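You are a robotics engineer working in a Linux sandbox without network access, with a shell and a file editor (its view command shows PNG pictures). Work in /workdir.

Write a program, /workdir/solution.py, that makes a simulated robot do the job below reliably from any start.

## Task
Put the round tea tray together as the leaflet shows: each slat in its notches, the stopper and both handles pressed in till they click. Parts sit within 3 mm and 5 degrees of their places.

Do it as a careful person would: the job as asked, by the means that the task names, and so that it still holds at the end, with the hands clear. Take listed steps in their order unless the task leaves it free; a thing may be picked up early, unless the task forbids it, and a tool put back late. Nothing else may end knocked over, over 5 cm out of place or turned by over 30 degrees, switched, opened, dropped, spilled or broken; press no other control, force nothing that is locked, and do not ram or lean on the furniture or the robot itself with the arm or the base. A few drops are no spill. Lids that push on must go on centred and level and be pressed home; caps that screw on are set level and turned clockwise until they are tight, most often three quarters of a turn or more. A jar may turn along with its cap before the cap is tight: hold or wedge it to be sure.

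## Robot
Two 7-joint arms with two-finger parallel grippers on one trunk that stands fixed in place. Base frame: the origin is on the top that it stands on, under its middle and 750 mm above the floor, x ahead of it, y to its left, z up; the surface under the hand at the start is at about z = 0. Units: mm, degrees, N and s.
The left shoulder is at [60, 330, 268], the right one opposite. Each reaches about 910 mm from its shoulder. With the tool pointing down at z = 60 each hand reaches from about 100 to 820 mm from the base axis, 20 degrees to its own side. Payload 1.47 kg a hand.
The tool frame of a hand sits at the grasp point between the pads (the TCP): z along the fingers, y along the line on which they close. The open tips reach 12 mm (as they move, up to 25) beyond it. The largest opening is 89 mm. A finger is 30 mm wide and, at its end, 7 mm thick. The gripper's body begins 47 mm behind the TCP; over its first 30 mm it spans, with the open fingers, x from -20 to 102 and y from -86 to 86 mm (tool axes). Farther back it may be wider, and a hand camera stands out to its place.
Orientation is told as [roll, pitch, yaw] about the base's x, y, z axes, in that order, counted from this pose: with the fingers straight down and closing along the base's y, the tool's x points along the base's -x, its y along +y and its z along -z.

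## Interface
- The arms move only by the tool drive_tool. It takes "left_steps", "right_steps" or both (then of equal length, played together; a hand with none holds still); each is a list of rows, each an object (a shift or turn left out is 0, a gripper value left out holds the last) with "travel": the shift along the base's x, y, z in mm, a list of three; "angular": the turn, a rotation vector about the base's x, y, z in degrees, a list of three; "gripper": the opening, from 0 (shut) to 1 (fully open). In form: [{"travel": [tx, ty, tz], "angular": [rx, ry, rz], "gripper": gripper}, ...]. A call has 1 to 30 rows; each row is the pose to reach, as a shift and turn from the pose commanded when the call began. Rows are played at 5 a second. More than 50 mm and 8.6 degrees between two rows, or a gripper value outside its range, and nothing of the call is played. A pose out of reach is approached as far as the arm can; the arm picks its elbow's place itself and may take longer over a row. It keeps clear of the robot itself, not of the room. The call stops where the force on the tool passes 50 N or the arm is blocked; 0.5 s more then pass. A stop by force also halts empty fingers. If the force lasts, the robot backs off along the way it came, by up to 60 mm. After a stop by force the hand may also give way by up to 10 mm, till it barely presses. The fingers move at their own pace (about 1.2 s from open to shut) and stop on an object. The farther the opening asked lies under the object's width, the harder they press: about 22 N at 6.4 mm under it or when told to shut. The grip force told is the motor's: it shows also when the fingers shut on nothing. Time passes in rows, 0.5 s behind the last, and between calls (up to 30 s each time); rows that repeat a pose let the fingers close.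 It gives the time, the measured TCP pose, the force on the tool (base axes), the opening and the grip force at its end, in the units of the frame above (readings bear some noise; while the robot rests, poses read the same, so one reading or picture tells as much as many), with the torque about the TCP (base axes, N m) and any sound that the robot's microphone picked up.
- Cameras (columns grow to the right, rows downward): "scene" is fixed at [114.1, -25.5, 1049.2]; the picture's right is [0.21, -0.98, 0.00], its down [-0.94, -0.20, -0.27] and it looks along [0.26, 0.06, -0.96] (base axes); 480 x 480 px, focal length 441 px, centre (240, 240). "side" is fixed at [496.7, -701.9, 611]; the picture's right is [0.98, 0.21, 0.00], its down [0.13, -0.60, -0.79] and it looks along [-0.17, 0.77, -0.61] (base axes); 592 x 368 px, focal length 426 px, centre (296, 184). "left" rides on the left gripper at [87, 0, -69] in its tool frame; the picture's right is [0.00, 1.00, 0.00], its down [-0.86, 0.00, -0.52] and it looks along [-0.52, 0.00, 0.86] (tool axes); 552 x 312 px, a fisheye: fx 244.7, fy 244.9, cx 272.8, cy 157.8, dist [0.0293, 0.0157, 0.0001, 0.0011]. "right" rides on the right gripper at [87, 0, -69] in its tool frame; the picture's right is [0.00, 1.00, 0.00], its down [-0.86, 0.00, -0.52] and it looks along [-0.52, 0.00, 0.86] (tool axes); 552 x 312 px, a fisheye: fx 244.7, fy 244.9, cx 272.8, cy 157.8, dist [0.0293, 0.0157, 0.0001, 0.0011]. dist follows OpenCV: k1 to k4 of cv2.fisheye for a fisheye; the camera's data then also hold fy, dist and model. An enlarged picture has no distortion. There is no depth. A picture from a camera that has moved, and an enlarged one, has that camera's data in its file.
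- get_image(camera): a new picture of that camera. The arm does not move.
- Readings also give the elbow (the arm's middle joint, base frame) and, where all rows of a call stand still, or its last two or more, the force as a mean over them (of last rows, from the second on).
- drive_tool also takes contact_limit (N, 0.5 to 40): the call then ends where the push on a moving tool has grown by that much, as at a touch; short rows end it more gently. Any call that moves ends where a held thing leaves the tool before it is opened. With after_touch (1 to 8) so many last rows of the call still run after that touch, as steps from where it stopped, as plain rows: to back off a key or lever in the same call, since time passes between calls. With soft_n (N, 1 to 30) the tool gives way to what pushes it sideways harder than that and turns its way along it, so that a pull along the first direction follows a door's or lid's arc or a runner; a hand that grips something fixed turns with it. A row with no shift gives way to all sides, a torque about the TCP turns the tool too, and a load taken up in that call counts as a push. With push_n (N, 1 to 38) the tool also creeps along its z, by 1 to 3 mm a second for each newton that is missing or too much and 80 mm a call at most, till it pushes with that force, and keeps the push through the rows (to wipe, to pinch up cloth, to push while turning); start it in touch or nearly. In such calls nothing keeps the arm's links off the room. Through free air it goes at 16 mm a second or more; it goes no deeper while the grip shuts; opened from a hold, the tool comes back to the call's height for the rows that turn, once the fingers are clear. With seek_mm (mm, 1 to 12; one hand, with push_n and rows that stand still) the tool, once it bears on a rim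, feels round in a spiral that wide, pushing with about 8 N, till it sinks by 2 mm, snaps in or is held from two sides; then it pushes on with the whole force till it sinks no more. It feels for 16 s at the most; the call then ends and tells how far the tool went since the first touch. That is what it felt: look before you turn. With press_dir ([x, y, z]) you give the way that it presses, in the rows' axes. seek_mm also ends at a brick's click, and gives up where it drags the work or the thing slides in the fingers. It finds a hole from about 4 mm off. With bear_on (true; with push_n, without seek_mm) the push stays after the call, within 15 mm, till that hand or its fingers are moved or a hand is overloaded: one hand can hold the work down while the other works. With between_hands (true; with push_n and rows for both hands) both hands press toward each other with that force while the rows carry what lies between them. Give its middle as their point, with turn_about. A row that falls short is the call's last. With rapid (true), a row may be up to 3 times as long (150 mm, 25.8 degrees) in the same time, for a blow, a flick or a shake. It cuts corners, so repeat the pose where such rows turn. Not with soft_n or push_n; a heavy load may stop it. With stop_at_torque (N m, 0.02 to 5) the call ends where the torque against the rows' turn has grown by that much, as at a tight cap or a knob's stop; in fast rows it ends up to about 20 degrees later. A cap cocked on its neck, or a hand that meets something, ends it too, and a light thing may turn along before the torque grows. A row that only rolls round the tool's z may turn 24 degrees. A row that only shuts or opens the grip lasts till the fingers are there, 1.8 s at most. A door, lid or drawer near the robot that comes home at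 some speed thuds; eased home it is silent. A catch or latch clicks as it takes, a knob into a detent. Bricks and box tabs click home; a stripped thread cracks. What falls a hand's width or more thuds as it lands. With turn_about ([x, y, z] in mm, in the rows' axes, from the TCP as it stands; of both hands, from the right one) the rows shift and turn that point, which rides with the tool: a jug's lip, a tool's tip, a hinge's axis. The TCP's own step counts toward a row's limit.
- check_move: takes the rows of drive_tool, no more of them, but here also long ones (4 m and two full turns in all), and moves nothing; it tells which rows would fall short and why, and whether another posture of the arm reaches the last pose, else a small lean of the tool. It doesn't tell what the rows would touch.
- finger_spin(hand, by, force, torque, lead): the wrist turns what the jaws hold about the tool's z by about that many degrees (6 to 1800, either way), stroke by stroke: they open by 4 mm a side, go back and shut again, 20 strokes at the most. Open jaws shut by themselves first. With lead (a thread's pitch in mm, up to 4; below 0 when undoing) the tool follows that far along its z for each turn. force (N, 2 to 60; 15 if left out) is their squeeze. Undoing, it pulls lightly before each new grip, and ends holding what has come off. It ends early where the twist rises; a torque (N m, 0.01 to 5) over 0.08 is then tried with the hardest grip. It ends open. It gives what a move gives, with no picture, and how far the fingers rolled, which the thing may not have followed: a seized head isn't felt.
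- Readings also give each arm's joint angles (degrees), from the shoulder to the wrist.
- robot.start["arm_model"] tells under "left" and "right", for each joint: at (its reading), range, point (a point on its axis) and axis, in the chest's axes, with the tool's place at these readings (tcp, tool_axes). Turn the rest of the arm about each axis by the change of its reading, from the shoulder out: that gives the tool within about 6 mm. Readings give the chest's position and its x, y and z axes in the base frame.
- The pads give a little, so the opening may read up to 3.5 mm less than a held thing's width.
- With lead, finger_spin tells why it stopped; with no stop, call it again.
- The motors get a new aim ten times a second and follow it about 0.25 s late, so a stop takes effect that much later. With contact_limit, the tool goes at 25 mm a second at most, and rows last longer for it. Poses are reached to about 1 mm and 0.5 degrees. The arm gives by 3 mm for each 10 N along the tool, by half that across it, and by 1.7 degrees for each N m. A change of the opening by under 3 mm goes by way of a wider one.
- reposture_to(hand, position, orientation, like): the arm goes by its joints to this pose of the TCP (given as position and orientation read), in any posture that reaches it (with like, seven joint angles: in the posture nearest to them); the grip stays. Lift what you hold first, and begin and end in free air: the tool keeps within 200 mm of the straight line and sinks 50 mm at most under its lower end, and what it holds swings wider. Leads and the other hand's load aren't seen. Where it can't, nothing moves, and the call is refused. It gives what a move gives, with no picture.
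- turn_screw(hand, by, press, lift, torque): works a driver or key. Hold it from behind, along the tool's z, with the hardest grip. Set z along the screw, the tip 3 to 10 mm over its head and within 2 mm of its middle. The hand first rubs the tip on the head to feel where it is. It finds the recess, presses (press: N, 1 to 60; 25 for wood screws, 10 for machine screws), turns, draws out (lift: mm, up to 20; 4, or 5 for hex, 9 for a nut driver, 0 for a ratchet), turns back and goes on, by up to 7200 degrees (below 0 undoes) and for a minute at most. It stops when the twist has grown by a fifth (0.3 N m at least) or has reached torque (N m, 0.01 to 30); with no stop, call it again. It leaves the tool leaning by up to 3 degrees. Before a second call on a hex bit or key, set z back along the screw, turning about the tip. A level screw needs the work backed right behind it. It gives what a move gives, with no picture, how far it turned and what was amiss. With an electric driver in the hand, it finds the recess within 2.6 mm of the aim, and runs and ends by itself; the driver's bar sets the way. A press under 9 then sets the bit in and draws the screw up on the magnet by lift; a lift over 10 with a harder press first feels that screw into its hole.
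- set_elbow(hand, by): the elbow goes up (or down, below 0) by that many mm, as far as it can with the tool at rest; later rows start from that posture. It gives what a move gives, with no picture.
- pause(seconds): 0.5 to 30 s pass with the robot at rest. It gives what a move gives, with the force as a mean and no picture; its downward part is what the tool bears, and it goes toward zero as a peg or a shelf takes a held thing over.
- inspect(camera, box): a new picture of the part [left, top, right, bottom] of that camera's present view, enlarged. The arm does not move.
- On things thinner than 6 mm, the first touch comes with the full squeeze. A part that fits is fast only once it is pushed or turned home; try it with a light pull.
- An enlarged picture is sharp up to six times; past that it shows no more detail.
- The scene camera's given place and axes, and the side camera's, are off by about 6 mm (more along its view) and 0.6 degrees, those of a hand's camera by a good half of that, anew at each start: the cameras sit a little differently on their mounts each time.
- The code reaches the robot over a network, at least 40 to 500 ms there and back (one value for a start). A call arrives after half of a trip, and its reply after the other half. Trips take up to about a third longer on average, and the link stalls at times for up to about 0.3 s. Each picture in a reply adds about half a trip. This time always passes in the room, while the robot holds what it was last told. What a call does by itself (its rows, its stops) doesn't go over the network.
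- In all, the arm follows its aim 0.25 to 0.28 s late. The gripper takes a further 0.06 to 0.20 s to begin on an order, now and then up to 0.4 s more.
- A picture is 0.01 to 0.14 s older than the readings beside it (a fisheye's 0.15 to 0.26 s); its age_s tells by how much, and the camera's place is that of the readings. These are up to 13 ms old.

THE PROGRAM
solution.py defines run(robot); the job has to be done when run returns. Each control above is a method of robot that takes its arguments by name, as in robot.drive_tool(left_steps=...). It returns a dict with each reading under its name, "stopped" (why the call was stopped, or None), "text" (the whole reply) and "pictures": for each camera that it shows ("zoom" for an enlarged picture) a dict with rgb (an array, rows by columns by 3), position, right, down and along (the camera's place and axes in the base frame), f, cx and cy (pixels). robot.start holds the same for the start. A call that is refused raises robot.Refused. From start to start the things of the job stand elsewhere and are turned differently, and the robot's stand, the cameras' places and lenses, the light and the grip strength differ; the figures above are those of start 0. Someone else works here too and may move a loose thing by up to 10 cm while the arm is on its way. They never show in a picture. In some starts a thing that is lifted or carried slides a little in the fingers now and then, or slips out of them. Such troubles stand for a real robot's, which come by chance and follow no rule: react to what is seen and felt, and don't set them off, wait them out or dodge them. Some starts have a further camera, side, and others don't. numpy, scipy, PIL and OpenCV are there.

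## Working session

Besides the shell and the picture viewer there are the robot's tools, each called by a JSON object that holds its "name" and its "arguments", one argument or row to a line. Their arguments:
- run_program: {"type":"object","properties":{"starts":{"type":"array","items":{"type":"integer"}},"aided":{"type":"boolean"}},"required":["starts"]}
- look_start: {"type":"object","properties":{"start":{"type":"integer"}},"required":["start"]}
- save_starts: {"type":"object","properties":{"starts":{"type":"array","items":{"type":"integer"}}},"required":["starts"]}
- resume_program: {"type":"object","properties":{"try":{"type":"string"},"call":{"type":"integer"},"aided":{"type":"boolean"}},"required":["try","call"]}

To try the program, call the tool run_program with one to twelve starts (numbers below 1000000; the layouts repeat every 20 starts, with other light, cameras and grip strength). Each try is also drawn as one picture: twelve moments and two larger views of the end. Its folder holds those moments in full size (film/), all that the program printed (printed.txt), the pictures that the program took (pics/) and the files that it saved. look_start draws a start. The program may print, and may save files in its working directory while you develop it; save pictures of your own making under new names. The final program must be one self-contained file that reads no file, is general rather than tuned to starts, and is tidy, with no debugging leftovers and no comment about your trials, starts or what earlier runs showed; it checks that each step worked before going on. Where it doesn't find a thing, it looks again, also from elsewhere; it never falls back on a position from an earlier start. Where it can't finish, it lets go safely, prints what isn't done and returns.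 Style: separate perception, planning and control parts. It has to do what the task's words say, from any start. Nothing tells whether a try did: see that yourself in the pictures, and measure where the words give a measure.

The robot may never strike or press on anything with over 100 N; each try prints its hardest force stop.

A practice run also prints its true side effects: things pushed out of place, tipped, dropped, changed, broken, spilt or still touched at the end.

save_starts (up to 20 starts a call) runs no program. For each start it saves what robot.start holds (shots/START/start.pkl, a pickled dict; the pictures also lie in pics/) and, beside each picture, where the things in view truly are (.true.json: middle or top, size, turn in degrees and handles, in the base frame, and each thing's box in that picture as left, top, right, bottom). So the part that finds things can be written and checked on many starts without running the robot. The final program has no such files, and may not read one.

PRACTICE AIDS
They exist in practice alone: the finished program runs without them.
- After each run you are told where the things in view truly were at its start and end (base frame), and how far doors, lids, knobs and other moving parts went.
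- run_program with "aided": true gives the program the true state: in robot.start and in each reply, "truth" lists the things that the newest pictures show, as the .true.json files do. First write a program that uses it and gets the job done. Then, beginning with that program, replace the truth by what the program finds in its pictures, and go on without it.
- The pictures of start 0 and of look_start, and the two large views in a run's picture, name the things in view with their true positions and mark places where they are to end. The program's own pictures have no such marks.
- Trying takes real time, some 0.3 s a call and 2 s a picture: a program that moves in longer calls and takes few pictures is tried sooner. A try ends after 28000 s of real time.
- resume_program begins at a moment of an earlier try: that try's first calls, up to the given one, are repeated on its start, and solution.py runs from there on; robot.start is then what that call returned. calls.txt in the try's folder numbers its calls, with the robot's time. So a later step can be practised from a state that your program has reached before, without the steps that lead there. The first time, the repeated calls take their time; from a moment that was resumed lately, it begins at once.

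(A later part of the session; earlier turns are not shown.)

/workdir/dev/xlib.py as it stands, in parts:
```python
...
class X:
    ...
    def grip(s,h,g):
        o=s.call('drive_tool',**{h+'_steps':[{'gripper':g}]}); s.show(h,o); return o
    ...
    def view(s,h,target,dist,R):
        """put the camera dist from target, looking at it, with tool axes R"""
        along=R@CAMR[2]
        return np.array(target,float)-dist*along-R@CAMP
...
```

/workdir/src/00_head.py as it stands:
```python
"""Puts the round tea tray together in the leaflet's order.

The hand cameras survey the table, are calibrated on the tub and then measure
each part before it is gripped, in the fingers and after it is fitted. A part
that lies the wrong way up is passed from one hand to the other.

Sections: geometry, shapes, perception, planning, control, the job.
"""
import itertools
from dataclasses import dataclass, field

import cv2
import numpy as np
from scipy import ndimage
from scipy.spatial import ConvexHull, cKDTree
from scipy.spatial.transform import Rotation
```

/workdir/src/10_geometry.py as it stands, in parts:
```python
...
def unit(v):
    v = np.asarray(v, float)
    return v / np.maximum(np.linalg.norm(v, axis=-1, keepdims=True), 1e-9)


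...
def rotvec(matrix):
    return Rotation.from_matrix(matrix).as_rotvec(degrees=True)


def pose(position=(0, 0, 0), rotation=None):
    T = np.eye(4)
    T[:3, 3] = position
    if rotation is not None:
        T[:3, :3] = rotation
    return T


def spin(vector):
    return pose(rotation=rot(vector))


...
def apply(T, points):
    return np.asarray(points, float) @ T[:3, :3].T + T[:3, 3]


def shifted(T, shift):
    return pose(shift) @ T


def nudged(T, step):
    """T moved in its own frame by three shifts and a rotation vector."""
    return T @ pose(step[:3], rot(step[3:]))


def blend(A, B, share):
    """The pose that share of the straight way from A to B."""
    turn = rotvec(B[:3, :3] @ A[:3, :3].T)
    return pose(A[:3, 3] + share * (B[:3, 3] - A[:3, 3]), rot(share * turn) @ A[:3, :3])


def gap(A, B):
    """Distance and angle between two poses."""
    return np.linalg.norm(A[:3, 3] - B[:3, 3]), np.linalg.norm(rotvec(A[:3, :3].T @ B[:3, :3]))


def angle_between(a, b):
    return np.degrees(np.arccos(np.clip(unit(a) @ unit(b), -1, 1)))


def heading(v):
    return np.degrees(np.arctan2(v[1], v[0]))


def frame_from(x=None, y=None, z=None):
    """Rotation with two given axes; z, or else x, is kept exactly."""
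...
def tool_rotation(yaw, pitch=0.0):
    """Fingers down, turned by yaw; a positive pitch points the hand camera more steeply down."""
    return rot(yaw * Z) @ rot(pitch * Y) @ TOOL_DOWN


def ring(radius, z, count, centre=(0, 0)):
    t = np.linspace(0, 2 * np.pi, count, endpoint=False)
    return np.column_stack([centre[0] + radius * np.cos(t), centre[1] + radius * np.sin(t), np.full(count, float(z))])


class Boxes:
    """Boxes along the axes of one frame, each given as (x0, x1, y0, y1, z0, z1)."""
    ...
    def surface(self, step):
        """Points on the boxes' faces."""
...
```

```bash
cd /workdir; cat > src/20_shapes.py <<'E'
# ======================================================================
# Shapes: the gripper, the tub and the parts, with the ways to hold them
# ======================================================================

FULL_OPENING = 89.0
HALF_FINGER = 15.5
CAMERA_MOUNT = pose((86.7, 0, -69.2), frame_from(x=Y, z=(-0.5177, 0, 0.8556)))


def tip_reach(opening):
    """How far the finger tips stand beyond the TCP."""
    return np.sqrt(55.0 ** 2 - (opening / 2 - 9) ** 2) - 30.2


def gripper_boxes(opening):
    """The gripper in its tool frame; the first four boxes are the fingers."""
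    y, tip, x = opening / 2, tip_reach(opening), HALF_FINGER
    fingers = [(-x, x, s * y, s * (y + 7), tip - 40, tip) for s in (1, -1)]
    fingers += [(-9, 9, s * (y + 7), s * (y + 13.5), tip - 40, tip - 10.5) for s in (1, -1)]
    linkage = [(-x, x, s * max(y - 8, 0), s * (y + 19), tip - 56, tip - 38) for s in (1, -1)]
    linkage += [(-x, x, -52 - 0.38 * opening, 52 + 0.38 * opening, -85, tip - 54)]
    body = [(-22, 30, -52, 52, -80, -46), (-38, 38, -52, 52, -175, -78), (-57, -33, -16, 16, -119, -80),
            (70, 110, -14, 14, -98, -62), (30, 85, -14, 14, -125, -80), (-38, 38, -38, 38, -250, -175)]
    return Boxes(fingers + linkage + body)


@lru_cache(maxsize=64)
def gripper_skin(opening):
    """Points on the gripper, dense on the fingers."""
    limits = gripper_boxes(opening).limits
    return np.vstack([Boxes(limits[:4]).surface(4), Boxes(limits[4:7]).surface(12), Boxes(limits[7:]).surface(22)])


def block(x0, x1, y0, y1, z0, z1):
    return np.array(list(itertools.product((x0, x1), (y0, y1), (z0, z1))), float)


def turned(*profile, x=0.0):
    """Corners of an upright round piece with the given (radius, height) rings."""
    return np.vstack([ring(radius, z, 24, (x, 0)) for radius, z in profile])


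@dataclass
class Grip:
    T: np.ndarray       # the tool in the part's frame
    width: float
    cost: float
    fits: bool          # the part can be fitted in this grip


def grips(point, approach, closing, width, cost=0.0, fits=False, leans=(0, 15, -15, 30, -30)):
    """Grips whose finger tips reach down to point, both ways round and leaning about the closing line."""
    found = []
    for sign, lean in itertools.product((1, -1), leans):
        upright = frame_from(y=sign * np.asarray(closing), z=approach)
        R = upright @ rot(lean * Y)
        low_corner = -np.sign(lean) * HALF_FINGER * R[:, 0]
        aside = low_corner @ upright[:, 0] * (1 - 0.8 * min(abs(lean) / 30, 1))
        tips = np.asarray(point, float) - low_corner + aside * upright[:, 0]
        found.append(Grip(pose(tips - tip_reach(width) * R[:, 2], R), width, cost + (lean / 20) ** 2, fits))
    return found


class Shape:
    """A part as convex pieces about its middle: x along it, z up when it is fitted."""

    def __init__(self, name, kind, pieces, symmetries, holds):
        self.name, self.kind, self.pieces, self.symmetries = name, kind, pieces, symmetries
        self.corners = np.vstack(pieces)
        self.size = np.ptp(self.corners, axis=0)
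        self.grips = sorted(holds, key=lambda grip: grip.cost)
        self.skin = np.vstack([self._skin(piece) for piece in pieces])
        self.outline = self.skin[np.unique(np.floor(self.skin / 5), axis=0, return_index=True)[1]]

    @staticmethod
    def _skin(piece):
        lines = [np.linspace(a, b, int((b - a) / 1.2) + 2) for a, b in zip(piece.min(0), piece.max(0))]
        grid = np.stack(np.meshgrid(*lines), -1).reshape(-1, 3)
        faces = ConvexHull(piece).equations
        outside = (grid @ faces[:, :3].T + faces[:, 3]).max(1)
        return grid[(outside < 0.1) & (outside > -1.2)]

    def error(self, A, B):
        """Distance and angle between two poses of the part, allowing for its symmetry."""
        if self.kind == "stopper":
            return gap(A, B)[0], angle_between(A[:3, 2], B[:3, 2])
        return min((gap(A @ S, B) for S in self.symmetries), key=lambda pair: pair[1])


HALF_TURN = [pose(), spin(180 * Z)]
NOTCH_PITCH = 23.0


def slat(name, length):
    pieces = [np.vstack([turned((6.5, -7), (6.5, 7), x=s * (length / 2 - 6.5)) for s in (1, -1)])]
    holds = []
    for x, s in itertools.product((0, 15, -15, 32, -32, 50, -50), (1, -1)):
        if abs(x) < length / 2 - 5:
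            holds += grips((x, 0, -0.5 * s), -s * Z, Y, 13, (x / 20) ** 2, fits=True)
            holds += grips((x, -1.5 * s, 0), -s * Y, Z, 14, (x / 40) ** 2)
    return Shape(name, "slat", pieces, HALF_TURN + [spin(180 * X), spin(180 * Y)], holds)


def bearer():
    pieces = [block(-79, 79, -4, 4, -12, 6)]
    for middle in NOTCH_PITCH * np.arange(-3.5, 4):
        a, b = np.clip([middle - 4.6, middle + 4.6], -79, 79)
        top = np.where(np.abs([a, b]) < 79, [a + 1.5, b - 1.5], [a, b])
        pieces.append(np.vstack([block(a, b, -4, 4, 5, 10.5), block(*top, -4, 4, 11, 12)]))
    holds = []
    for x in (0, 15, -15, 28, -28):
        holds += grips((x, 0, -2), -Z, Y, 8, (x / 20) ** 2, fits=True)
    for x, s in itertools.product((23, -23, 46, -46, 68, -68), (1, -1)):
        holds += grips((x, -2 * s, 0), -s * Y, Z, 24, (x / 50) ** 2, leans=(0, 10, -10))
        holds += grips((x, 0, 2 * s), s * Z, Y, 8, 1 + (x / 50) ** 2)
    return Shape("bearer", "bearer", pieces, HALF_TURN, holds)


def handle():
    def section(s, angle):
        out = np.array([s * np.cos(np.radians(angle)), 0, np.sin(np.radians(angle))])
        return np.array([s * 11, 0, 7.5]) + 10 * out + ring(4, 0, 16)[:, :2] @ np.array([out, Y])

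    pieces = [np.vstack([section(1, 90), section(-1, 90)])]
    for s in (1, -1):
        pieces += [np.vstack([section(s, a), section(s, a + 22.5)]) for a in np.arange(0, 90, 22.5)]
        pieces += [turned((r, z0), (r, z1), x=21 * s) for r, z0, z1 in ((4, -12, 7.5), (5.5, -14.5, -11.5), (3, -21.5, -14))]
    holds = []
    for s in (1, -1):
        holds += grips((8 * s, 0, 0), -Z, Y, 8, fits=True, leans=(0, 15, -15, 30, -30, 45, -45))
        holds += grips((14 * s, 0, 3), -Z, Y, 8, 1, fits=True)
        holds += grips((0, -3 * s, 5), -s * Y, X, 50, 1, leans=(0, 10, -10))
        holds += grips((0, -3 * s, -14), -s * Y, X, 53, 2, leans=(0, 10, -10))
        for x in (21, -21):
            holds += grips((x, -3 * s, 5), -s * Y, X, 8, 2, leans=(0, 10, -10))
    holds += grips((0, 0, -6), -Z, X, 50, 3, fits=True, leans=(0, 15, -15, 30, -30, 45, -45))
    return Shape("handle", "handle", pieces, HALF_TURN, holds)


def stopper():
    pieces = [turned((5, -11), (5, -4)), turned((9.5, -5), (9.5, -2)), turned((7, -3), (7, 9.5), (5.8, 11))]
    turns = [spin(angle * Z) for angle in range(0, 360, 30)]
    holds = grips((0, 0, -0.5), -Z, Y, 14, fits=True, leans=(0, 15, 30, 45))
    holds += grips((0, 0, 3.5), -Z, Y, 14, 1, fits=True, leans=(0, 20))
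    holds += grips((0, 0, -1), Z, Y, 19, leans=(0, 20))
    holds += grips((0, 0, -6), Z, Y, 10, 1, leans=(0,))
    holds += grips((-5, 0, -15), -X, Y, 19, leans=(0,))
    holds = [Grip(S @ grip.T, grip.width, grip.cost, grip.fits) for grip in holds for S in turns]
    return Shape("stopper", "stopper", pieces, turns, holds)


STOPPER, BEARER, HANDLE = stopper(), bearer(), handle()
SLATS = [slat("longest dark slat", 168), slat("long pale slat", 161), slat("short dark slat", 138),
         slat("short pale slat", 84)]

# The tub's frame: x along the bearers, y from ear to ear, z up from the table.
TUB_RADIUS, TUB_HEIGHT, TUB_FLOOR, EAR_TOP = 95.0, 42.0, 8.8, 41.2
BEARER_Y, HOLE_X, HOLE_Y = 26.0, 21.0, 106.1
E
sed -i 's/^from dataclasses import dataclass, field/from dataclasses import dataclass, field\nfrom functools import lru_cache/' src/00_head.py
cat > src/40_planning.py <<'E'
# ======================================================================
# Planning: kinematics, clearance, routes and the choice of grips
# ======================================================================

class Setback(Exception):
    """A step did not work out; the job looks again and tries anew."""


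class Terrain:
    """Height map of what the arms keep off, within a fence on either side."""

    CORNER = np.array([-250, -800])

    def __init__(self, fence, heights=None):
        self.fence = fence
        self.heights = np.zeros((1150, 1600), np.float32) if heights is None else heights

    def _cells(self, points):
        cells = np.rint(points[..., :2] - self.CORNER).astype(int)
        return np.clip(cells, 0, np.array(self.heights.shape) - 1)

    def plus(self, clouds, margin):
        """This terrain with point clouds added, each grown sideways by margin."""
        heights = self.heights.copy()
        disc = cv2.getStructuringElement(cv2.MORPH_ELLIPSE, (2 * margin + 1,) * 2)
        for points in filter(len, clouds):
            cells = self._cells(points)
            low, high = np.maximum(cells.min(0) - margin, 0), cells.max(0) + margin + 1
            window = heights[low[0]:high[0], low[1]:high[1]]
            patch = np.zeros_like(window)
            np.maximum.at(patch, tuple((cells - low).T), points[:, 2])
            np.maximum(window, cv2.dilate(patch, disc), out=window)
        return Terrain(self.fence, heights)

    def clearance(self, points):
        cells = self._cells(points)
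        above = points[..., 2] - self.heights[cells[..., 0], cells[..., 1]]
        return np.minimum(above, np.minimum(points[..., 1] - self.fence[0], self.fence[1] - points[..., 1]))


def column(centre, radius, height):
    """Points over the top of an upright cylinder."""
    return np.vstack([ring(r, height, int(3 * r) + 1, centre) for r in np.arange(radius, 0, -2.0)])


class Arm:
    """Kinematics and outer form of one arm; q holds any number of postures."""

    LIMITS = np.array([(-158, 158), (-105, 105), (-158, 158), (15, 171), (-158, 158), (18, 160), (-156, 156)])
    HAND_BALLS = ((0, 0, -210, 45), (0, 0, -150, 55), (0, 0, -90, 58), (88, 0, -82, 28), (0, 0, -20, 35))

    def __init__(self, side, start):
        model = start["arm_model"][side]
        chest = pose(start["chest position"], np.array(start["chest axes"]).T)
        self.at = np.array(model["at"])
        self.points = apply(chest, model["point"])
        self.axes = unit(np.array(model["axis"]) @ chest[:3, :3].T)
        x, _, z = model["tool_axes"]
        self.tool_at = chest @ pose(model["tcp"], frame_from(x=x, z=z))
        self.shoulder = self.points[0]
        self.twists = np.zeros((7, 4, 4))
        for twist, axis, point in zip(self.twists, self.axes, self.points):
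            twist[:3, :3] = np.cross(np.eye(3), axis)
            twist[:3, 3] = -np.cross(axis, point)
        self._shape_links()

    def _shape_links(self):
        shoulder, _, upper, elbow, wrist, _, flange = self.points
        forearm = wrist - 250 * self.axes[4] * np.sign((wrist - elbow) @ self.axes[4])
        tubes = ((1, shoulder, upper, 62), (2, elbow - 30 * self.axes[3], elbow + 30 * self.axes[3], 58),
                 (3, elbow, forearm, 58), (4, forearm, wrist, 52), (5, wrist, flange, 52))
        balls = [(0, *(shoulder - z * Z), 66) for z in range(0, 260, 50)]
        for link, a, b, radius in tubes:
            balls += [(link, *p, radius) for p in np.linspace(a, b, int(np.linalg.norm(b - a) / 40) + 2)]
        balls += [(6, *apply(self.tool_at, ball[:3]), ball[3]) for ball in self.HAND_BALLS]
        balls = np.array(balls)
        self.ball_links, self.ball_centres, self.radii = balls[:, 0].astype(int), balls[:, 1:4], balls[:, 4]
        self.link_balls = (self.ball_links < 6) & (np.linalg.norm(self.ball_centres - shoulder, axis=1) > 100) \
            & (self.ball_links > 0)

    def _motions(self, q):
        turn = np.radians(np.atleast_2d(q) - self.at)[..., None, None]
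        motions = np.eye(4) + np.sin(turn) * self.twists + (1 - np.cos(turn)) * (self.twists @ self.twists)
        for joint in range(1, 7):
            motions[:, joint] = motions[:, joint - 1] @ motions[:, joint]
        return motions

    def tool(self, q):
        return self._motions(q)[:, 6] @ self.tool_at

    def balls(self, q):
        motions = self._motions(q)[:, self.ball_links]
        return np.einsum("nbij,bj->nbi", motions[..., :3, :3], self.ball_centres) + motions[..., :3, 3]

    def solve(self, T, q, rounds, hold_elbow=False):
        """Postures that reach T by the least joint motion from q, and which of them are usable."""
        q = np.array(q, float, ndmin=2)
        for _ in range(rounds):
            motions = self._motions(q)
            tool = motions[:, 6] @ self.tool_at
            turn = Rotation.from_matrix(T[:3, :3] @ tool[:, :3, :3].transpose(0, 2, 1)).as_rotvec()
            miss = np.hstack([(T[:3, 3] - tool[:, :3, 3]) / 200, turn])
            if np.abs(miss).max() < 5e-4:
                break
            axes = np.einsum("njab,jb->nja", motions[..., :3, :3], self.axes)
            points = np.einsum("njab,jb->nja", motions[..., :3, :3], self.points) + motions[..., :3, 3]
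            J = np.concatenate([np.cross(axes, tool[:, None, :3, 3] - points) / 200, axes], axis=2)
            J[:, 2] *= not hold_elbow
            step = (J @ np.linalg.solve(J.transpose(0, 2, 1) @ J + 1e-3 * np.eye(6), miss[..., None]))[..., 0]
            q += np.degrees(step / np.maximum(np.abs(step).max(1, keepdims=True) / 0.5, 1))
        q = (q + 180) % 360 - 180
        return q, (np.abs(miss).max(1) < 3e-3) & ((q > self.LIMITS[:, 0]) & (q < self.LIMITS[:, 1])).all(1)

    def follow(self, q, T):
        """The postures on the straight way from q to T, or None."""
        start, path = self.tool(q)[0], [q]
        distance, angle = gap(start, T)
        count = int(max(distance / 12, angle / 5)) + 1
        for share in np.arange(1, count + 1) / count:
            reached, usable = self.solve(blend(start, T, share), path[-1], 8)
            if not usable[0] or np.abs(reached[0] - path[-1]).max() > 20:
                return None
            path.append(reached[0])
        return np.array(path)

    def postures(self, T):
        """Usable postures for a tool pose, the easiest first."""
        facing = heading(apply(T, (0, 0, -280)) - self.shoulder) * np.sign(self.axes[0, 2])
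        seeds = np.array([(facing - 0.6 * swing, -10, swing, 115, twist, 75, 0)
                          for swing in (0, 25, -25, 50, -50) for twist in (0, 75, -75)])
        tools = self.tool(seeds)
        roll = np.degrees(np.arctan2(tools[:, :3, 1] @ T[:3, 0], tools[:, :3, 0] @ T[:3, 0]))
        seeds[:, 6] = roll * np.sign(self.axes[6] @ self.tool_at[:3, 2])
        q, usable = self.solve(T, seeds, 20, hold_elbow=True)
        q = q[usable]
        q = q[np.unique(np.rint(q / 10), axis=0, return_index=True)[1]]
        return q[np.argsort(self.strain(q))]

    def strain(self, q):
        middle, span = self.LIMITS.mean(1), np.ptp(self.LIMITS, axis=1) / 2
        return (q[..., 2] / 50) ** 2 + (q[..., 4] / 120) ** 2 + 2 * (((q - middle) / span) ** 8).sum(-1)


class Space:
    """Where one arm may go: over the terrain, clear of itself and of the other arm, with what it holds."""

    AROUND = np.vstack([ring(1, 0, 10), ring(0.7, -0.7, 6), -Z])

    def __init__(self, arm, terrain, opening, load=None, other=None, hands_meet=False):
        self.arm, self.terrain = arm, terrain
        self.skin = gripper_skin(round(opening))
        if load is not None:
            self.skin = np.vstack([self.skin, load])
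        self.other, self.hands_meet = other, hands_meet

    def clearances(self, q):
        """For each posture, the room left at each of many places on the arm."""
        arm = self.arm
        tools, balls = arm.tool(q), arm.balls(q)
        links = balls[:, arm.link_balls, None] + arm.radii[arm.link_balls, None, None] * self.AROUND
        hand = self.skin @ tools[:, :3, :3].transpose(0, 2, 1) + tools[:, None, :3, 3]
        rooms = [self.terrain.clearance(hand), self.terrain.clearance(links.reshape(len(tools), -1, 3)) - 10]
        outer, inner = arm.ball_links >= 5, arm.ball_links <= 1
        rooms.append(self._between(balls[:, outer], arm.radii[outer], balls[:, inner], arm.radii[inner]).min(2))
        if self.other is not None:
            partner, posture = self.other
            room = self._between(balls, arm.radii, partner.balls(posture), partner.radii) - 10
            if self.hands_meet:
                room[:, np.outer(arm.ball_links == 6, partner.ball_links == 6)] = np.inf
            rooms.append(room.min(2))
        return np.hstack(rooms)

    @staticmethod
    def _between(a, a_radii, b, b_radii):
        return np.linalg.norm(a[:, :, None] - b[:, None], axis=3) - a_radii[:, None] - b_radii

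    def hand_room(self, T):
        return self.terrain.clearance(apply(T, self.skin)).min()

    def posture(self, T, margin, near=None, then=()):
        """A clear posture at T from which the tool can go straight on through further poses, or None."""
        if self.hand_room(T) < margin:
            return None
        options = self.arm.postures(T)
        if near is not None and len(options):
            options = options[np.argsort(self.arm.strain(options) + np.abs(options - near).max(1) / 100)]
        for q in options:
            if self.clearances(q).min() >= margin and self.runs(q, then):
                return q
        return None

    def runs(self, q, poses):
        """Whether the arm's links stay clear while the tool goes straight through the poses."""
        for T in poses:
            path = self.arm.follow(q, T)
            if path is None or self.clearances(path)[:, len(self.skin):].min() < 0:
                return False
            q = path[-1]
        return True

    def route(self, start, goal, margin=20.0):
        """Postures that lead from start to goal by straight joint moves, or None."""
        needed = np.minimum(self.clearances(np.array([start, goal])).min(0) - 3, margin)

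        def clear(a, b):
            steps = np.linspace(a, b, int(np.abs(b - a).max() / 2.5) + 2)
            return all((self.clearances(steps[k::4]) >= needed).all() for k in range(min(4, len(steps))))

        for vias in self._detours(start, goal):
            stops = [start, *vias, goal]
            if all(clear(a, b) for a, b in zip(stops, stops[1:])):
                return [q for a, b in zip(stops, stops[1:]) for q in self._hops(a, b)]
        return None

    def _detours(self, start, goal):
        yield []
        for height in (110, 170, 240, 320):
            over = [self._raised(q, height) for q in (start, (start + goal) / 2, goal)]
            for vias in ([over[1]], [over[0]], [over[2]], [over[0], over[2]]):
                if all(q is not None for q in vias):
                    yield vias
        chance = np.random.default_rng(0)
        for spread in np.linspace(10, 50, 80):
            via = np.clip((start + goal) / 2 + spread * chance.normal(size=7), *self.arm.LIMITS.T)
            yield [via]
            yield [q for q in (self._raised(start, 200), via, self._raised(goal, 200)) if q is not None]

    def _raised(self, q, height):
        T = self.arm.tool(q)[0]
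        if T[2, 3] > height - 15:
            return None
        raised, usable = self.arm.solve(shifted(T, (height - T[2, 3]) * Z), q, 15)
        return raised[0] if usable[0] else None

    def _hops(self, a, b):
        """A joint move, halved until the tool keeps near the straight line."""
        places = self.arm.tool(np.linspace(a, b, 9))[:, :3, 3]
        stray = np.linalg.norm(places - np.linspace(places[0], places[-1], 9), axis=1).max()
        if stray < 140 and places[:, 2].min() > places[[0, -1], 2].min() - 30:
            return [b]
        return self._hops(a, (a + b) / 2) + self._hops((a + b) / 2, b)
E
cat > src/50_control.py <<'E'
# ======================================================================
# Control: the two hands
# ======================================================================

class Link:
    """The robot, with its newest readings."""

    def __init__(self, robot):
        self.robot = robot
        self.readings = robot.start

    def call(self, name, **arguments):
        try:
            reply = getattr(self.robot, name)(**arguments)
        except self.robot.Refused as refusal:
            raise Setback(f"{name} was refused: {refusal}") from None
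        if "left_position" in reply:
            self.readings = reply
        return reply


class Hand:
    """One arm with its gripper and its camera."""

    def __init__(self, link, side):
        self.link, self.side = link, side
        self.arm = Arm(side, link.robot.start)
        self.camera_error = np.zeros(6)
        self.lens = link.robot.start["pictures"][side]

    def _read(self, name):
        return np.array(self.link.readings[f"{self.side}_{name}"], float)

    @property
    def T(self):
        turn = Rotation.from_euler("xyz", self._read("orientation"), degrees=True)
        return pose(self._read("position"), turn.as_matrix() @ TOOL_DOWN)

    @property
    def q(self):
        return self._read("joint angles")

    @property
    def opening(self):
        return float(self._read("opening"))

    def _drive(self, rows, **options):
        return self.link.call("drive_tool", **{f"{self.side}_steps": rows}, **options)

    def line(self, T, pace=30.0, opening=None, rest=1, **options):
        """Moves the tool straight to T, at most pace mm in a row; returns the reply."""
        shift, turn = T[:3, 3] - self.T[:3, 3], rotvec(T[:3, :3] @ self.T[:3, :3].T)
        count = min(int(max(np.linalg.norm(shift) / pace, np.linalg.norm(turn) / 7)) + 1, 30 - rest)
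        shares = np.minimum(np.arange(1, count + rest + 1) / count, 1)
        rows = [{"travel": (s * shift).tolist(), "angular": (s * turn).tolist()} for s in shares]
        if opening is not None:
            rows[0]["gripper"] = float(np.clip(opening / FULL_OPENING, 0, 1))
        return self._drive(rows, **options)

    def open_to(self, opening):
        return self._drive([{"gripper": float(np.clip(opening / FULL_OPENING, 0, 1))}])

    def hop(self, q, T=None):
        """Goes by the joints to posture q, at the tool pose T if one is given."""
        T = self.arm.tool(q)[0] if T is None else T
        angles = Rotation.from_matrix(T[:3, :3] @ TOOL_DOWN).as_euler("xyz", degrees=True)
        return self.link.call("reposture_to", hand=self.side, position=T[:3, 3].tolist(),
                              orientation=angles.tolist(), like=q.tolist())

    def travel(self, space, q):
        """Goes to posture q along a clear route."""
        route = space.route(self.q, q)
        if route is None:
            raise Setback(f"no clear way for the {self.side} hand")
        for stop in route:
            reply = self.hop(stop)
            if reply["stopped"] or np.abs(self.q - stop).max() > 25:
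                raise Setback(f"the {self.side} hand was held up: {reply['stopped']}")

    def pixels(self, points):
        """Where points show in the hand camera's fisheye picture."""
        seen = apply(inv(nudged(self.T @ CAMERA_MOUNT, self.camera_error)), points)
        off = np.maximum(np.hypot(seen[:, 0], seen[:, 1]), 1e-9)
        angle = np.arctan2(off, seen[:, 2])
        bent = angle * (1 + sum(k * angle ** (2 * n + 2) for n, k in enumerate(self.lens["dist"])))
        return (self.lens["cx"], self.lens["cy"]) + seen[:, :2] * (bent / off)[:, None] * self.lens["f"]

    def picture(self, points=None):
        """An enlarged picture that takes in the points, or else the middle of the view."""
        rows, columns = self.lens["rgb"].shape[:2]
        low, high = np.array([(columns - rows) / 2, 0]), np.array([(columns + rows) / 2, rows])
        if points is not None:
            pixels = self.pixels(points)
            low = np.clip(pixels.min(0), 0, (columns - 40, rows - 40))
            high = np.clip(pixels.max(0), low + 40, (columns, rows))
        box = [int(v) for v in (*low, *high)]
        return self.link.call("inspect", camera=self.side, box=box)["pictures"]["zoom"]
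E
python - <<'E'
import pickle
s=pickle.load(open('/workdir/shots/0/start.pkl','rb'))
print({k:(v if k!='rgb' else v.shape) for k,v in s['pictures']['left'].items()})
import time
t=time.time()
for f in ['00_head','10_geometry','20_shapes','40_planning','50_control']: exec(open(f'/workdir/src/{f}.py').read())
print('load',time.time()-t)
np.set_printoptions(precision=1,suppress=True,linewidth=200)
for sh in [STOPPER,BEARER,HANDLE]+SLATS: print(sh.name,sh.size,len(sh.skin),len(sh.outline),len(sh.grips))
print(len(gripper_skin(20)))
for side in ('left','right'):
    a=Arm(side,s); T=pose((302,0,60),tool_rotation(90 if side=='left' else -90))
    t=time.time(); P=a.postures(T); print(time.time()-t); print(P)
    sp=Space(a,Terrain((-700,470)),20)
    t=time.time(); print(sp.route(a.at,P[0]),time.time()-t)
    t=time.time(); print(a.follow(P[0],shifted(T,100*Z))[-1],time.time()-t)
    print(sp.clearances(a.at).min())
E
```

```text
{'position': array([254.9, 191.3, 405.5]), 'right': array([3.e-04, 1.e+00, 9.e-04]), 'down': array([ 8.556e-01, -7.000e-04,  5.177e-01]), 'along': array([ 5.177e-01,  7.000e-04, -8.556e-01]), 'f': 244.7, 'cx': 272.8, 'cy': 157.8, 'fy': 244.9, 'dist': array([0.0293, 0.0157, 0.0001, 0.0011]), 'model': 'fisheye', 'age_s': 0.187, 'rgb': (312, 552, 3)}
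load 1.5622942447662354
stopper [19. 19. 22.] 2012 64 240
bearer [158.   8.  24.] 14156 352 242
handle [53. 11. 43.] 3688 128 110
longest dark slat [168.  13.  14.] 11628 416 280
long pale slat [161.  13.  14.] 11124 408 280
short dark slat [138.  13.  14.] 9528 344 280
short pale slat [84. 13. 14.] 5748 216 200
1406
0.01072239875793457
[[ 53.8   6.1   0.  141.3  -0.   32.6 -36.2]
 [ 28.4   6.8  25.  141.3  -5.3  32.7 -32.3]
 [ 79.2   6.8 -25.  141.3   5.3  32.7 -40.1]
 [  2.8   9.7  50.  141.  -13.6  33.4 -26.2]
 [104.7   9.7 -50.  141.   13.6  33.4 -46.2]]
[array([ 53.8,   6.1,   0. , 141.3,  -0. ,  32.6, -36.2])] 0.018519163131713867
[ 53.8  -6.4  -0.  135.9   0.   50.5 -36.2] 0.02517867088317871
-29.430900553436743
0.010587930679321289
[[ 53.7   6.1   0.  141.3  -0.   32.6 -36.3]
 [ 28.3   6.8  25.  141.3  -5.3  32.7 -32.4]
 [ 79.1   6.8 -25.  141.3   5.3  32.7 -40.2]
 [  2.8   9.7  50.  141.  -13.6  33.4 -26.3]
 [104.7   9.7 -50.  141.   13.5  33.4 -46.2]]
[array([ 53.7,   6.1,   0. , 141.3,  -0. ,  32.6, -36.3])] 0.017648935317993164
[ 53.7  -6.4   0.  135.9  -0.   50.5 -36.3] 0.024485111236572266
246.60104387288425
```

```bash
cd /workdir; df -h . | tail -1; ls runs/004_start0 runs/004_start0/pics | head -30; cat runs/004_start0/pics/$(ls runs/004_start0/pics | grep json | tail -1); python - <<'E'
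import re
p='/workdir/src/40_planning.py'; s=open(p).read()
s=s.replace("""            over = [self._raised(q, height) for q in""","""            over = [self.arm.raised(q, height) for q in""")
s=s.replace("(self._raised(start, 200), via, self._raised(goal, 200))","(self.arm.raised(start, 200), via, self.arm.raised(goal, 200))")
a=s.index("    def _raised(self"); b=s.index("    def _hops(")
s=s[:a]+s[b:]
s=s.replace('''    def postures(self, T):''','''    def raised(self, q, height):
        """Posture q with the tool lifted straight to that height, or None if it is there already."""
        T = self.tool(q)[0]
        goal = shifted(T, (height - T[2, 3]) * Z)
        q = self.solve(goal, q, 15)[0][0]
        return q if T[2, 3] < height - 10 and gap(self.tool(q)[0], goal)[0] < 3 else None

    def postures(self, T):''')
open(p,'w').write(s)
E
cat > dev/gather.py <<'E'
import pickle, time
LOG=[]; TRUTH={}
class DevLink(Link):
    def call(self,name,**k):
        r=Link.call(self,name,**k)
        for t in (r.get('truth') or {}).get('things',[]) if isinstance(r.get('truth'),dict) else (r.get('truth') or []):
            if 'centre' in t: TRUTH[(t['name'],tuple(t['centre']))]=t
        return r
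def viewpoint(target,distance,yaw,pitch):
    R=tool_rotation(yaw,pitch); cam=R@CAMERA_MOUNT[:3,:3]
    return pose(np.asarray(target,float)-distance*(cam@unit((0,-.07,1)))-R@CAMERA_MOUNT[:3,3],R)
def run(robot):
    t0=time.time(); link=DevLink(robot); H={s:Hand(link,s) for s in('left','right')}
    def other(h): o=H['left' if h.side=='right' else 'right']; return (o.arm,o.q)
    def snap(h,tag,points=None,**k):
        before={a:b for a,b in link.readings.items() if a not in('pictures','truth','arm_model')}
        p=dict(h.picture(points)); p['rgb']=cv2.imencode('.png',p['rgb'])[1]
        after=None
        if tag=='tub':
            link.call('pause',seconds=.5); after={a:b for a,b in link.readings.items() if a not in('pictures','truth')}
        LOG.append(dict(tag=tag,side=h.side,pic=p,read=before,after=after,**k))
    def save(): pickle.dump((LOG,list(TRUTH.values()),{a:b for a,b in robot.start.items() if a!='pictures'}),open('log.pkl','wb'))
    reach=max((H['left'].arm.balls(H['left'].q)[0][:,1]+H['left'].arm.radii).max(),470)
    unknown=Terrain((-700,reach)); unknown.heights[450:]=280; unknown.heights[800:]=400
    for h in H.values():
        q=h.arm.raised(h.q,335)
        if q is not None: h.hop(q)
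    def park(h,ter):
        sp=Space(h.arm,ter,89,other=other(h)); q=sp.posture(pose(h.arm.shoulder+(250,0,70),tool_rotation(180)),10)
        h.travel(sp,q)
    try:
        for side,s in(('right',-1),('left',1)):
            h=H[side]
            for cam,look in(((430,130),400),((470,330),500),((400,330),290)):
                R=tool_rotation(180,31.2+np.degrees(np.arctan2(look-cam[0],450)))
                T=pose(np.array([cam[0],s*cam[1],450])-R@CAMERA_MOUNT[:3,3],R)
                sp=Space(h.arm,unknown,89,other=other(h))
                if side=='right' and cam[1]==130 and H['left'].T[1,3]<300: park(H['left'],unknown); sp=Space(h.arm,unknown,89,other=other(h))
                q=sp.posture(T,5,then=[shifted(T,(-40,0,0)),shifted(T,(0,s*40,0))])
                if q is None: print('no station',side,cam); continue
                h.travel(sp,q); snap(h,'survey',station=(side,cam),k=0)
                for k,d in((1,(-40,0,0)),(2,(0,s*40,0))):
                    h.line(shifted(T,d),pace=45); snap(h,'survey',station=(side,cam),k=k)
            park(h,unknown)
        print('survey',link.readings['clock'],time.time()-t0); save()
        things=list(TRUTH.values())
        k=[t for t in things if t['name']=='electric kettle'][0]; d=np.array(k['centre'][:2])-(511,-140)
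        tub=[t for t in things if 'tub' in t['name']]; c=np.array(tub[0]['centre'][:2] if tub else (302,0)+d,float); print('tub',tub[:1] and (tub[0]['centre'],tub[0]['yaw']),d)
        ter=Terrain((-700,535+d[1])).plus([column((511,-140)+d,65,150),column((505,-175)+d,45,245),column((497,-220)+d,20,160)]+[column((x,y)+d,40,72) for x in(468,568) for y in(-13,75)]+[column(c,115,45),column((30,0),60,900)],12)
        ter.heights[int(250+600+d[0]):,800-160+int(d[1]):800+380+int(d[1])]=340
        ter.heights[int(250+600+d[0]):,800+420+int(d[1]):]=260
        ter.heights=np.maximum(ter.heights,45)
        def views(h,target,dist,opts,n,tag,pts,apart=25,**k):
            nat=heading(target-h.arm.shoulder)+180; done=[]
            for yaw,pitch in opts:
                T=viewpoint(target,dist,nat+yaw,pitch); dirn=(T@CAMERA_MOUNT)[:3,2]
                if any(angle_between(dirn,e)<apart for e in done): continue
                sp=Space(h.arm,ter,89,other=other(h)); q=sp.posture(T,20,near=h.q)
                if q is None: continue
                try: h.travel(sp,q)
                except Setback as e: print(tag,e); continue
                snap(h,tag,pts,**k); done.append(dirn)
                if len(done)==n: break
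            if len(done)<n: print('few views',tag,target,len(done))
        parts=[t for t in things if any(t['name'].endswith(n) for n in('slat','bearer','handle','stopper'))]
        print(len(parts),'parts')
        for side in('right','left'):
            h=H[side]; c3=np.r_[c,25]
            views(h,c3,270,[(-110,5),(-55,50),(0,0),(55,50),(110,5),(55,-10),(-55,-10),(0,35)],5,'tub',ring(125,25,16,c),apart=15)
            for t in sorted(parts,key=lambda t:heading(np.array(t['centre'])-h.arm.shoulder)):
                if (t['centre'][1]>c[1])!=(side=='left'): continue
                p=np.array(t['centre'],float); r=max(t['size'])/2+20
                views(h,p,150+r*.8,[(-40,0),(40,0),(0,40),(0,-15),(-80,0),(80,0),(0,25),(-60,-20),(60,-20),(0,-30),(0,-45),(-120,10),(120,10)],3,'part',ring(r,p[2],16,p),truth=t)
            park(h,ter); save()
    finally:
        save(); print('end',link.readings['clock'],time.time()-t0,time.process_time(),len(LOG))
E
cat > build.sh <<'E'
#!/bin/bash
# usage: build.sh files... -> solution.py
cd /workdir; python - "$@" <<'P'
import sys
open('solution.py','w').write('\n\n'.join(open(f).read().rstrip('\n')+'\n' for f in sys.argv[1:]))
P
python -m py_compile solution.py && wc -l solution.py
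E
chmod +x build.sh; ./build.sh src/00_head.py src/10_geometry.py src/20_shapes.py src/40_planning.py src/50_control.py dev/gather.py
python - <<'E'
import pickle
L=pickle.load(open('/workdir/runs/004_start0/log.pkl','rb'))
print(str([k['truth'] for n,k,o in L if n=='pic'][0])[:600])
E
(for i in $(seq 60); do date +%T; free -m | sed -n 2p; ps -eo pcpu,rss,cmd --sort=-pcpu | head -4 | cut -c1-120; sleep 20; done > /tmp/ps.log 2>&1 &)
```

```text
/dev/vda        252G  1.6G   80G   2% /
runs/004_start0:
calls.txt
film
film.png
log.pkl
pics
printed.txt
solution.py

runs/004_start0/pics:
000_left.json
000_left.png
000_right.json
000_right.png
000_scene.json
000_scene.png
000_side.json
000_side.png
005_zoom.json
005_zoom.png
009_zoom.json
009_zoom.png
013_zoom.json
013_zoom.png
017_zoom.json
017_zoom.png
020_zoom.json
020_zoom.png
021_zoom.json
021_zoom.png
{"position": [287.7, 73.9, 157.4], "right": [-1.0, 0.0013, 0.0001], "down": [0.001, 0.6249, 0.7807], "along": [0.0009, 0.7807, -0.6249], "f": 1496.8, "cx": 704.1, "cy": 303.9, "age_s": 0.168}728 solution.py
[{'name': 'longest dark slat', 'centre': [288.0, 245.0, 20.0], 'size': [168.0, 13.0, 14.0], 'yaw': 0.0, 'tilt': 0, 'foot_top_z': [13.0, 27.0]}, {'name': 'long pale slat', 'centre': [251.0, 391.0, 17.0], 'size': [161.0, 13.0, 14.0], 'yaw': 133.0, 'tilt': 0, 'foot_top_z': [10.0, 24.0]}, {'name': 'long pale slat', 'centre': [288.0, 303.0, 20.0], 'size': [161.0, 13.0, 14.0], 'yaw': 0.0, 'tilt': 0, 'foot_top_z': [13.0, 27.0]}, {'name': 'short dark slat', 'centre': [289.0, 216.0, 20.0], 'size': [138.0, 13.0, 14.0], 'yaw': 0.0, 'tilt': 0, 'foot_top_z': [13.0, 27.0]}, {'name': 'short dark slat', 'cent
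```

{"name": "run_program", "arguments": {
  "starts": [0,9],
  "aided": true
}}

```text
start 0: the program ran to its end; ended at 227 s after 143 calls; force stops 0; side effects: none; picture: runs/006_start0/film.png
truly, at the start (base frame, mm): longest dark slat middle [288.0, 245.0, 20.0], turned 0.0 degrees; long pale slat middle [251.0, 391.0, 17.0], turned 133.0 degrees; long pale slat middle [288.0, 303.0, 20.0], turned 0.0 degrees; short dark slat middle [289.0, 216.0, 20.0], turned 0.0 degrees; short dark slat middle [288.0, 274.0, 20.0], turned 0.0 degrees; short pale slat middle [454.0, 242.0, 15.0], turned -15.0 degrees; short pale slat middle [560.0, 239.0, 7.0], turned -78.0 degrees; notched bearer middle [287.0, -140.0, 12.0], turned -179.0 degrees; notched bearer middle [302.0, -206.0, 20.0], turned 0.0 degrees; brass handle middle [487.0, -295.0, 22.0], turned -26.0 degrees; brass handle middle [198.0, -299.0, 22.0], turned -156.0 degrees; red drain stopper middle [338.0, -294.0, 19.0], turned -90.0 degrees; kettle lid middle [506.0, -172.0, 207.0], turned to 80.0 degrees (shut 0.0, open 80.0); kettle lid button middle [502.0, -195.0, 148.0], slid to -0.0 (shut 0.0, open 3.0); stoneware cup middle [468.0, -13.0, 35.0], turned 111.0 degrees; electric kettle middle [511.0, -140.0, 74.0], turned -99.0 degrees
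truly, at the end (base frame, mm): longest dark slat middle [288.0, 245.0, 20.0], turned 0.0 degrees; long pale slat middle [251.0, 391.0, 17.0], turned 133.0 degrees; long pale slat middle [288.0, 303.0, 20.0], turned 0.0 degrees; short dark slat middle [289.0, 216.0, 20.0], turned 0.0 degrees; short dark slat middle [288.0, 274.0, 20.0], turned 0.0 degrees; short pale slat middle [454.0, 242.0, 15.0], turned -15.0 degrees; short pale slat middle [560.0, 239.0, 7.0], turned -78.0 degrees; notched bearer middle [287.0, -140.0, 12.0], turned -179.0 degrees; notched bearer middle [302.0, -206.0, 20.0], turned 0.0 degrees; brass handle middle [487.0, -295.0, 22.0], turned -26.0 degrees; brass handle middle [198.0, -299.0, 22.0], turned -156.0 degrees; red drain stopper middle [338.0, -294.0, 19.0], turned -90.0 degrees; kettle lid middle [506.0, -172.0, 207.0], turned to 80.0 degrees (shut 0.0, open 80.0); kettle lid button middle [502.0, -195.0, 148.0], slid to -0.0 (shut 0.0, open 3.0); mobile phone middle [283.0, 394.0, 5.0], turned -84.0 degrees; slat board middle [333.0, 245.0, 7.0], turned -90.0 degrees
truly, parts that move: kettle lid turns from 0 (shut) to 80 (open) degrees: 80 at the start, 80 to 80 on the way, 80 at the end; kettle lid button slides from 0 (shut) to 3 (open) mm: -0 at the start, -0 to -0 on the way, -0 at the end; earbud case lid turns from 0 (shut) to 100 (open) degrees: -0 at the start, -0 to -0 on the way, -0 at the end; kettle switch turns from 0 (shut) to 14 (open) degrees: 0 at the start, 0 to 0 on the way, 0 at the end
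survey 53.8 110.39762210845947
tub [] [0. 0.]
12 parts
few views part [ 487. -295.   22.] 2
few views part [560. 239.   7.] 0
end 226.9 380.1122076511383 7.522942073 60

start 9: the program ran to its end; ended at 182 s after 140 calls; force stops 0; side effects: none; picture: runs/006_start9/film.png
truly, at the start (base frame, mm): longest dark slat middle [316.0, 185.0, 20.0], turned -1.0 degrees; long pale slat middle [315.0, 127.0, 20.0], turned -1.0 degrees; long pale slat middle [229.0, 290.0, 19.0], turned 141.0 degrees; short dark slat middle [316.0, 156.0, 20.0], turned -1.0 degrees; short dark slat middle [316.0, 214.0, 20.0], turned -1.0 degrees; short pale slat middle [343.0, 373.0, 13.0], turned 11.0 degrees; short pale slat middle [566.0, 171.0, 7.0], turned 123.0 degrees; notched bearer middle [287.0, -301.0, 20.0], turned 94.0 degrees; notched bearer middle [201.0, -345.0, 12.0], turned -77.0 degrees; brass handle middle [389.0, -327.0, 30.0], turned -170.0 degrees; brass handle middle [512.0, -332.0, 22.0], turned 5.0 degrees; red drain stopper middle [385.0, -256.0, 19.0], turned 6.0 degrees; kettle lid middle [506.0, -222.0, 207.0], turned to 80.0 degrees (shut 0.0, open 80.0); kettle lid button middle [502.0, -245.0, 148.0], slid to -0.0 (shut 0.0, open 3.0); electric kettle middle [511.0, -190.0, 74.0], turned -99.0 degrees; stoneware cup middle [468.0, -63.0, 35.0], turned 111.0 degrees
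truly, at the end (base frame, mm): longest dark slat middle [316.0, 185.0, 20.0], turned -1.0 degrees; long pale slat middle [315.0, 127.0, 20.0], turned -1.0 degrees; long pale slat middle [229.0, 290.0, 19.0], turned 141.0 degrees; short dark slat middle [316.0, 156.0, 20.0], turned -1.0 degrees; short dark slat middle [316.0, 214.0, 20.0], turned -1.0 degrees; short pale slat middle [343.0, 373.0, 13.0], turned 11.0 degrees; short pale slat middle [566.0, 171.0, 7.0], turned 123.0 degrees; notched bearer middle [287.0, -301.0, 20.0], turned 94.0 degrees; notched bearer middle [201.0, -345.0, 12.0], turned -77.0 degrees; brass handle middle [389.0, -327.0, 30.0], turned -170.0 degrees; brass handle middle [512.0, -332.0, 22.0], turned 5.0 degrees; red drain stopper middle [385.0, -256.0, 19.0], turned 6.0 degrees; kettle lid middle [506.0, -222.0, 207.0], turned to 80.0 degrees (shut 0.0, open 80.0); kettle lid button middle [502.0, -245.0, 148.0], slid to -0.0 (shut 0.0, open 3.0); bearer board middle [299.0, -281.0, 9.0], turned -85.0 degrees; mobile phone middle [229.0, 364.0, 5.0], turned -71.0 degrees
truly, parts that move: kettle lid turns from 0 (shut) to 80 (open) degrees: 80 at the start, 80 to 80 on the way, 80 at the end; kettle lid button slides from 0 (shut) to 3 (open) mm: -0 at the start, -0 to -0 on the way, -0 at the end; kettle switch turns from 0 (shut) to 14 (open) degrees: 0 at the start, 0 to 0 on the way, 0 at the end; earbud case lid turns from 0 (shut) to 100 (open) degrees: -0 at the start, -0 to -0 on the way, -0 at the end
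survey 40.7 94.49890518188477
tub ([302.0, -50.0, 21.0], -90.0) [  0. -50.]
12 parts
few views part [ 512. -332.   22.] 2
few views part [ 385. -256.   19.] 0
few views part [566. 171.   7.] 0
few views part [343. 373.  13.] 2
end 182.1 323.4642426967621 7.361134577 56
```

```bash
cd /workdir; sed -n 30,45p /tmp/ps.log; cat > dev/ds.py <<'E'
import pickle,glob,cv2,numpy as np
def load(run):
    L,T,S=pickle.load(open(f'/workdir/runs/{run}/log.pkl','rb'))
    for e in L: e['pic']['rgb']=cv2.imdecode(e['pic']['rgb'],1)
    return L,T,S
def show(rgb,gamma=.6): return (255*(rgb[...,::-1]/255.)**gamma).astype('u1').copy()
def grid(ims,cols,size=None,out='/workdir/pics/m.png'):
    if size: ims=[cv2.resize(i,(size,int(size*i.shape[0]/i.shape[1])),interpolation=cv2.INTER_AREA) for i in ims]
    ims=[i if i.ndim==3 else cv2.cvtColor(i,cv2.COLOR_GRAY2BGR) for i in ims]
    H=max(i.shape[0] for i in ims)+2; W=max(i.shape[1] for i in ims)+2
    ims=[cv2.copyMakeBorder(i,0,H-i.shape[0],0,W-i.shape[1],0) for i in ims]; ims+=[ims[0]*0]*(-len(ims)%cols)
    cv2.imwrite(out,np.vstack([np.hstack(ims[i:i+cols]) for i in range(0,len(ims),cols)]))
E
python - <<'E'
import sys; sys.path.insert(0,'/workdir/dev')
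from ds import *
L,T,S=load('006_start0')
grid([show(e['pic']['rgb']) for e in L if e['tag']=='survey' and e['k']==0],3,480)
for f in ['00_head','10_geometry','20_shapes']: exec(open(f'/workdir/src/{f}.py').read())
np.set_printoptions(precision=2,suppress=True,linewidth=200)
for e in L:
    if e['tag']!='tub': continue
    p=e['pic']; C=pose(p['position'],frame_from(x=p['right'],z=p['along'])); o=[]
    for r in (e['read'],e['after']):
        s=e['side']; Tt=pose(r[s+'_position'],Rotation.from_euler('xyz',r[s+'_orientation'],degrees=True).as_matrix()@TOOL_DOWN); D=inv(Tt@CAMERA_MOUNT)@C
        o+=[D[:3,3],rotvec(D[:3,:3])]
    print(e['side'],*o,p['f'])
E
```

```text
23:44:08
Mem:            3984         442        3493          13         264        3541
%CPU   RSS CMD
23:44:28
Mem:            3984         445        3494          13         261        3539
%CPU   RSS CMD
23:44:48
Mem:            3984         444        3548          13         207        3540
%CPU   RSS CMD
right [-0.64 -0.88 -0.26] [ 0.01 -0.01  0.  ] [-0.56 -0.14 -0.01] [ 0.01 -0.01  0.  ] 528.1
right [ 0.04 -0.59 -0.59] [ 0.07 -0.04  0.03] [-0.17 -0.71 -0.55] [ 0.07  0.01 -0.05] 525.4
right [0.74 0.49 0.46] [ 0.09 -0.07  0.13] [0.41 0.28 0.29] [-0.01  0.1  -0.  ] 533.8
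right [ 0.26 -0.16 -0.05] [ 0.1   0.14 -0.02] [ 0.52 -0.39 -0.12] [ 0.1  -0.01  0.  ] 523.6
right [-0.9  -0.19 -0.13] [ 0.12  0.09 -0.09] [-0.37 -0.48 -0.26] [ 0.12 -0.04  0.06] 520.1
left [0.46 0.41 0.24] [ 0.08  0.1  -0.13] [ 0.18 -0.25 -0.04] [-0.02  0.01  0.05] 531.2
left [-0.01 -0.03  0.12] [-0.04 -0.05  0.01] [-0.04  0.24  0.03] [-0.04  0.   -0.03] 561.0
left [0.04 0.18 0.34] [ 0.02 -0.06  0.01] [0.07 0.08 0.05] [ 0.02 -0.01 -0.08] 525.6
left [0.52 0.05 0.65] [ 0.08 -0.13  0.08] [-0.11 -0.12  0.23] [ 0.08  0.   -0.07] 522.9
left [-0.16  0.03  0.02] [ 0.02  0.1  -0.12] [0.18 0.03 0.02] [ 0.02 -0.03  0.04] 522.9
```

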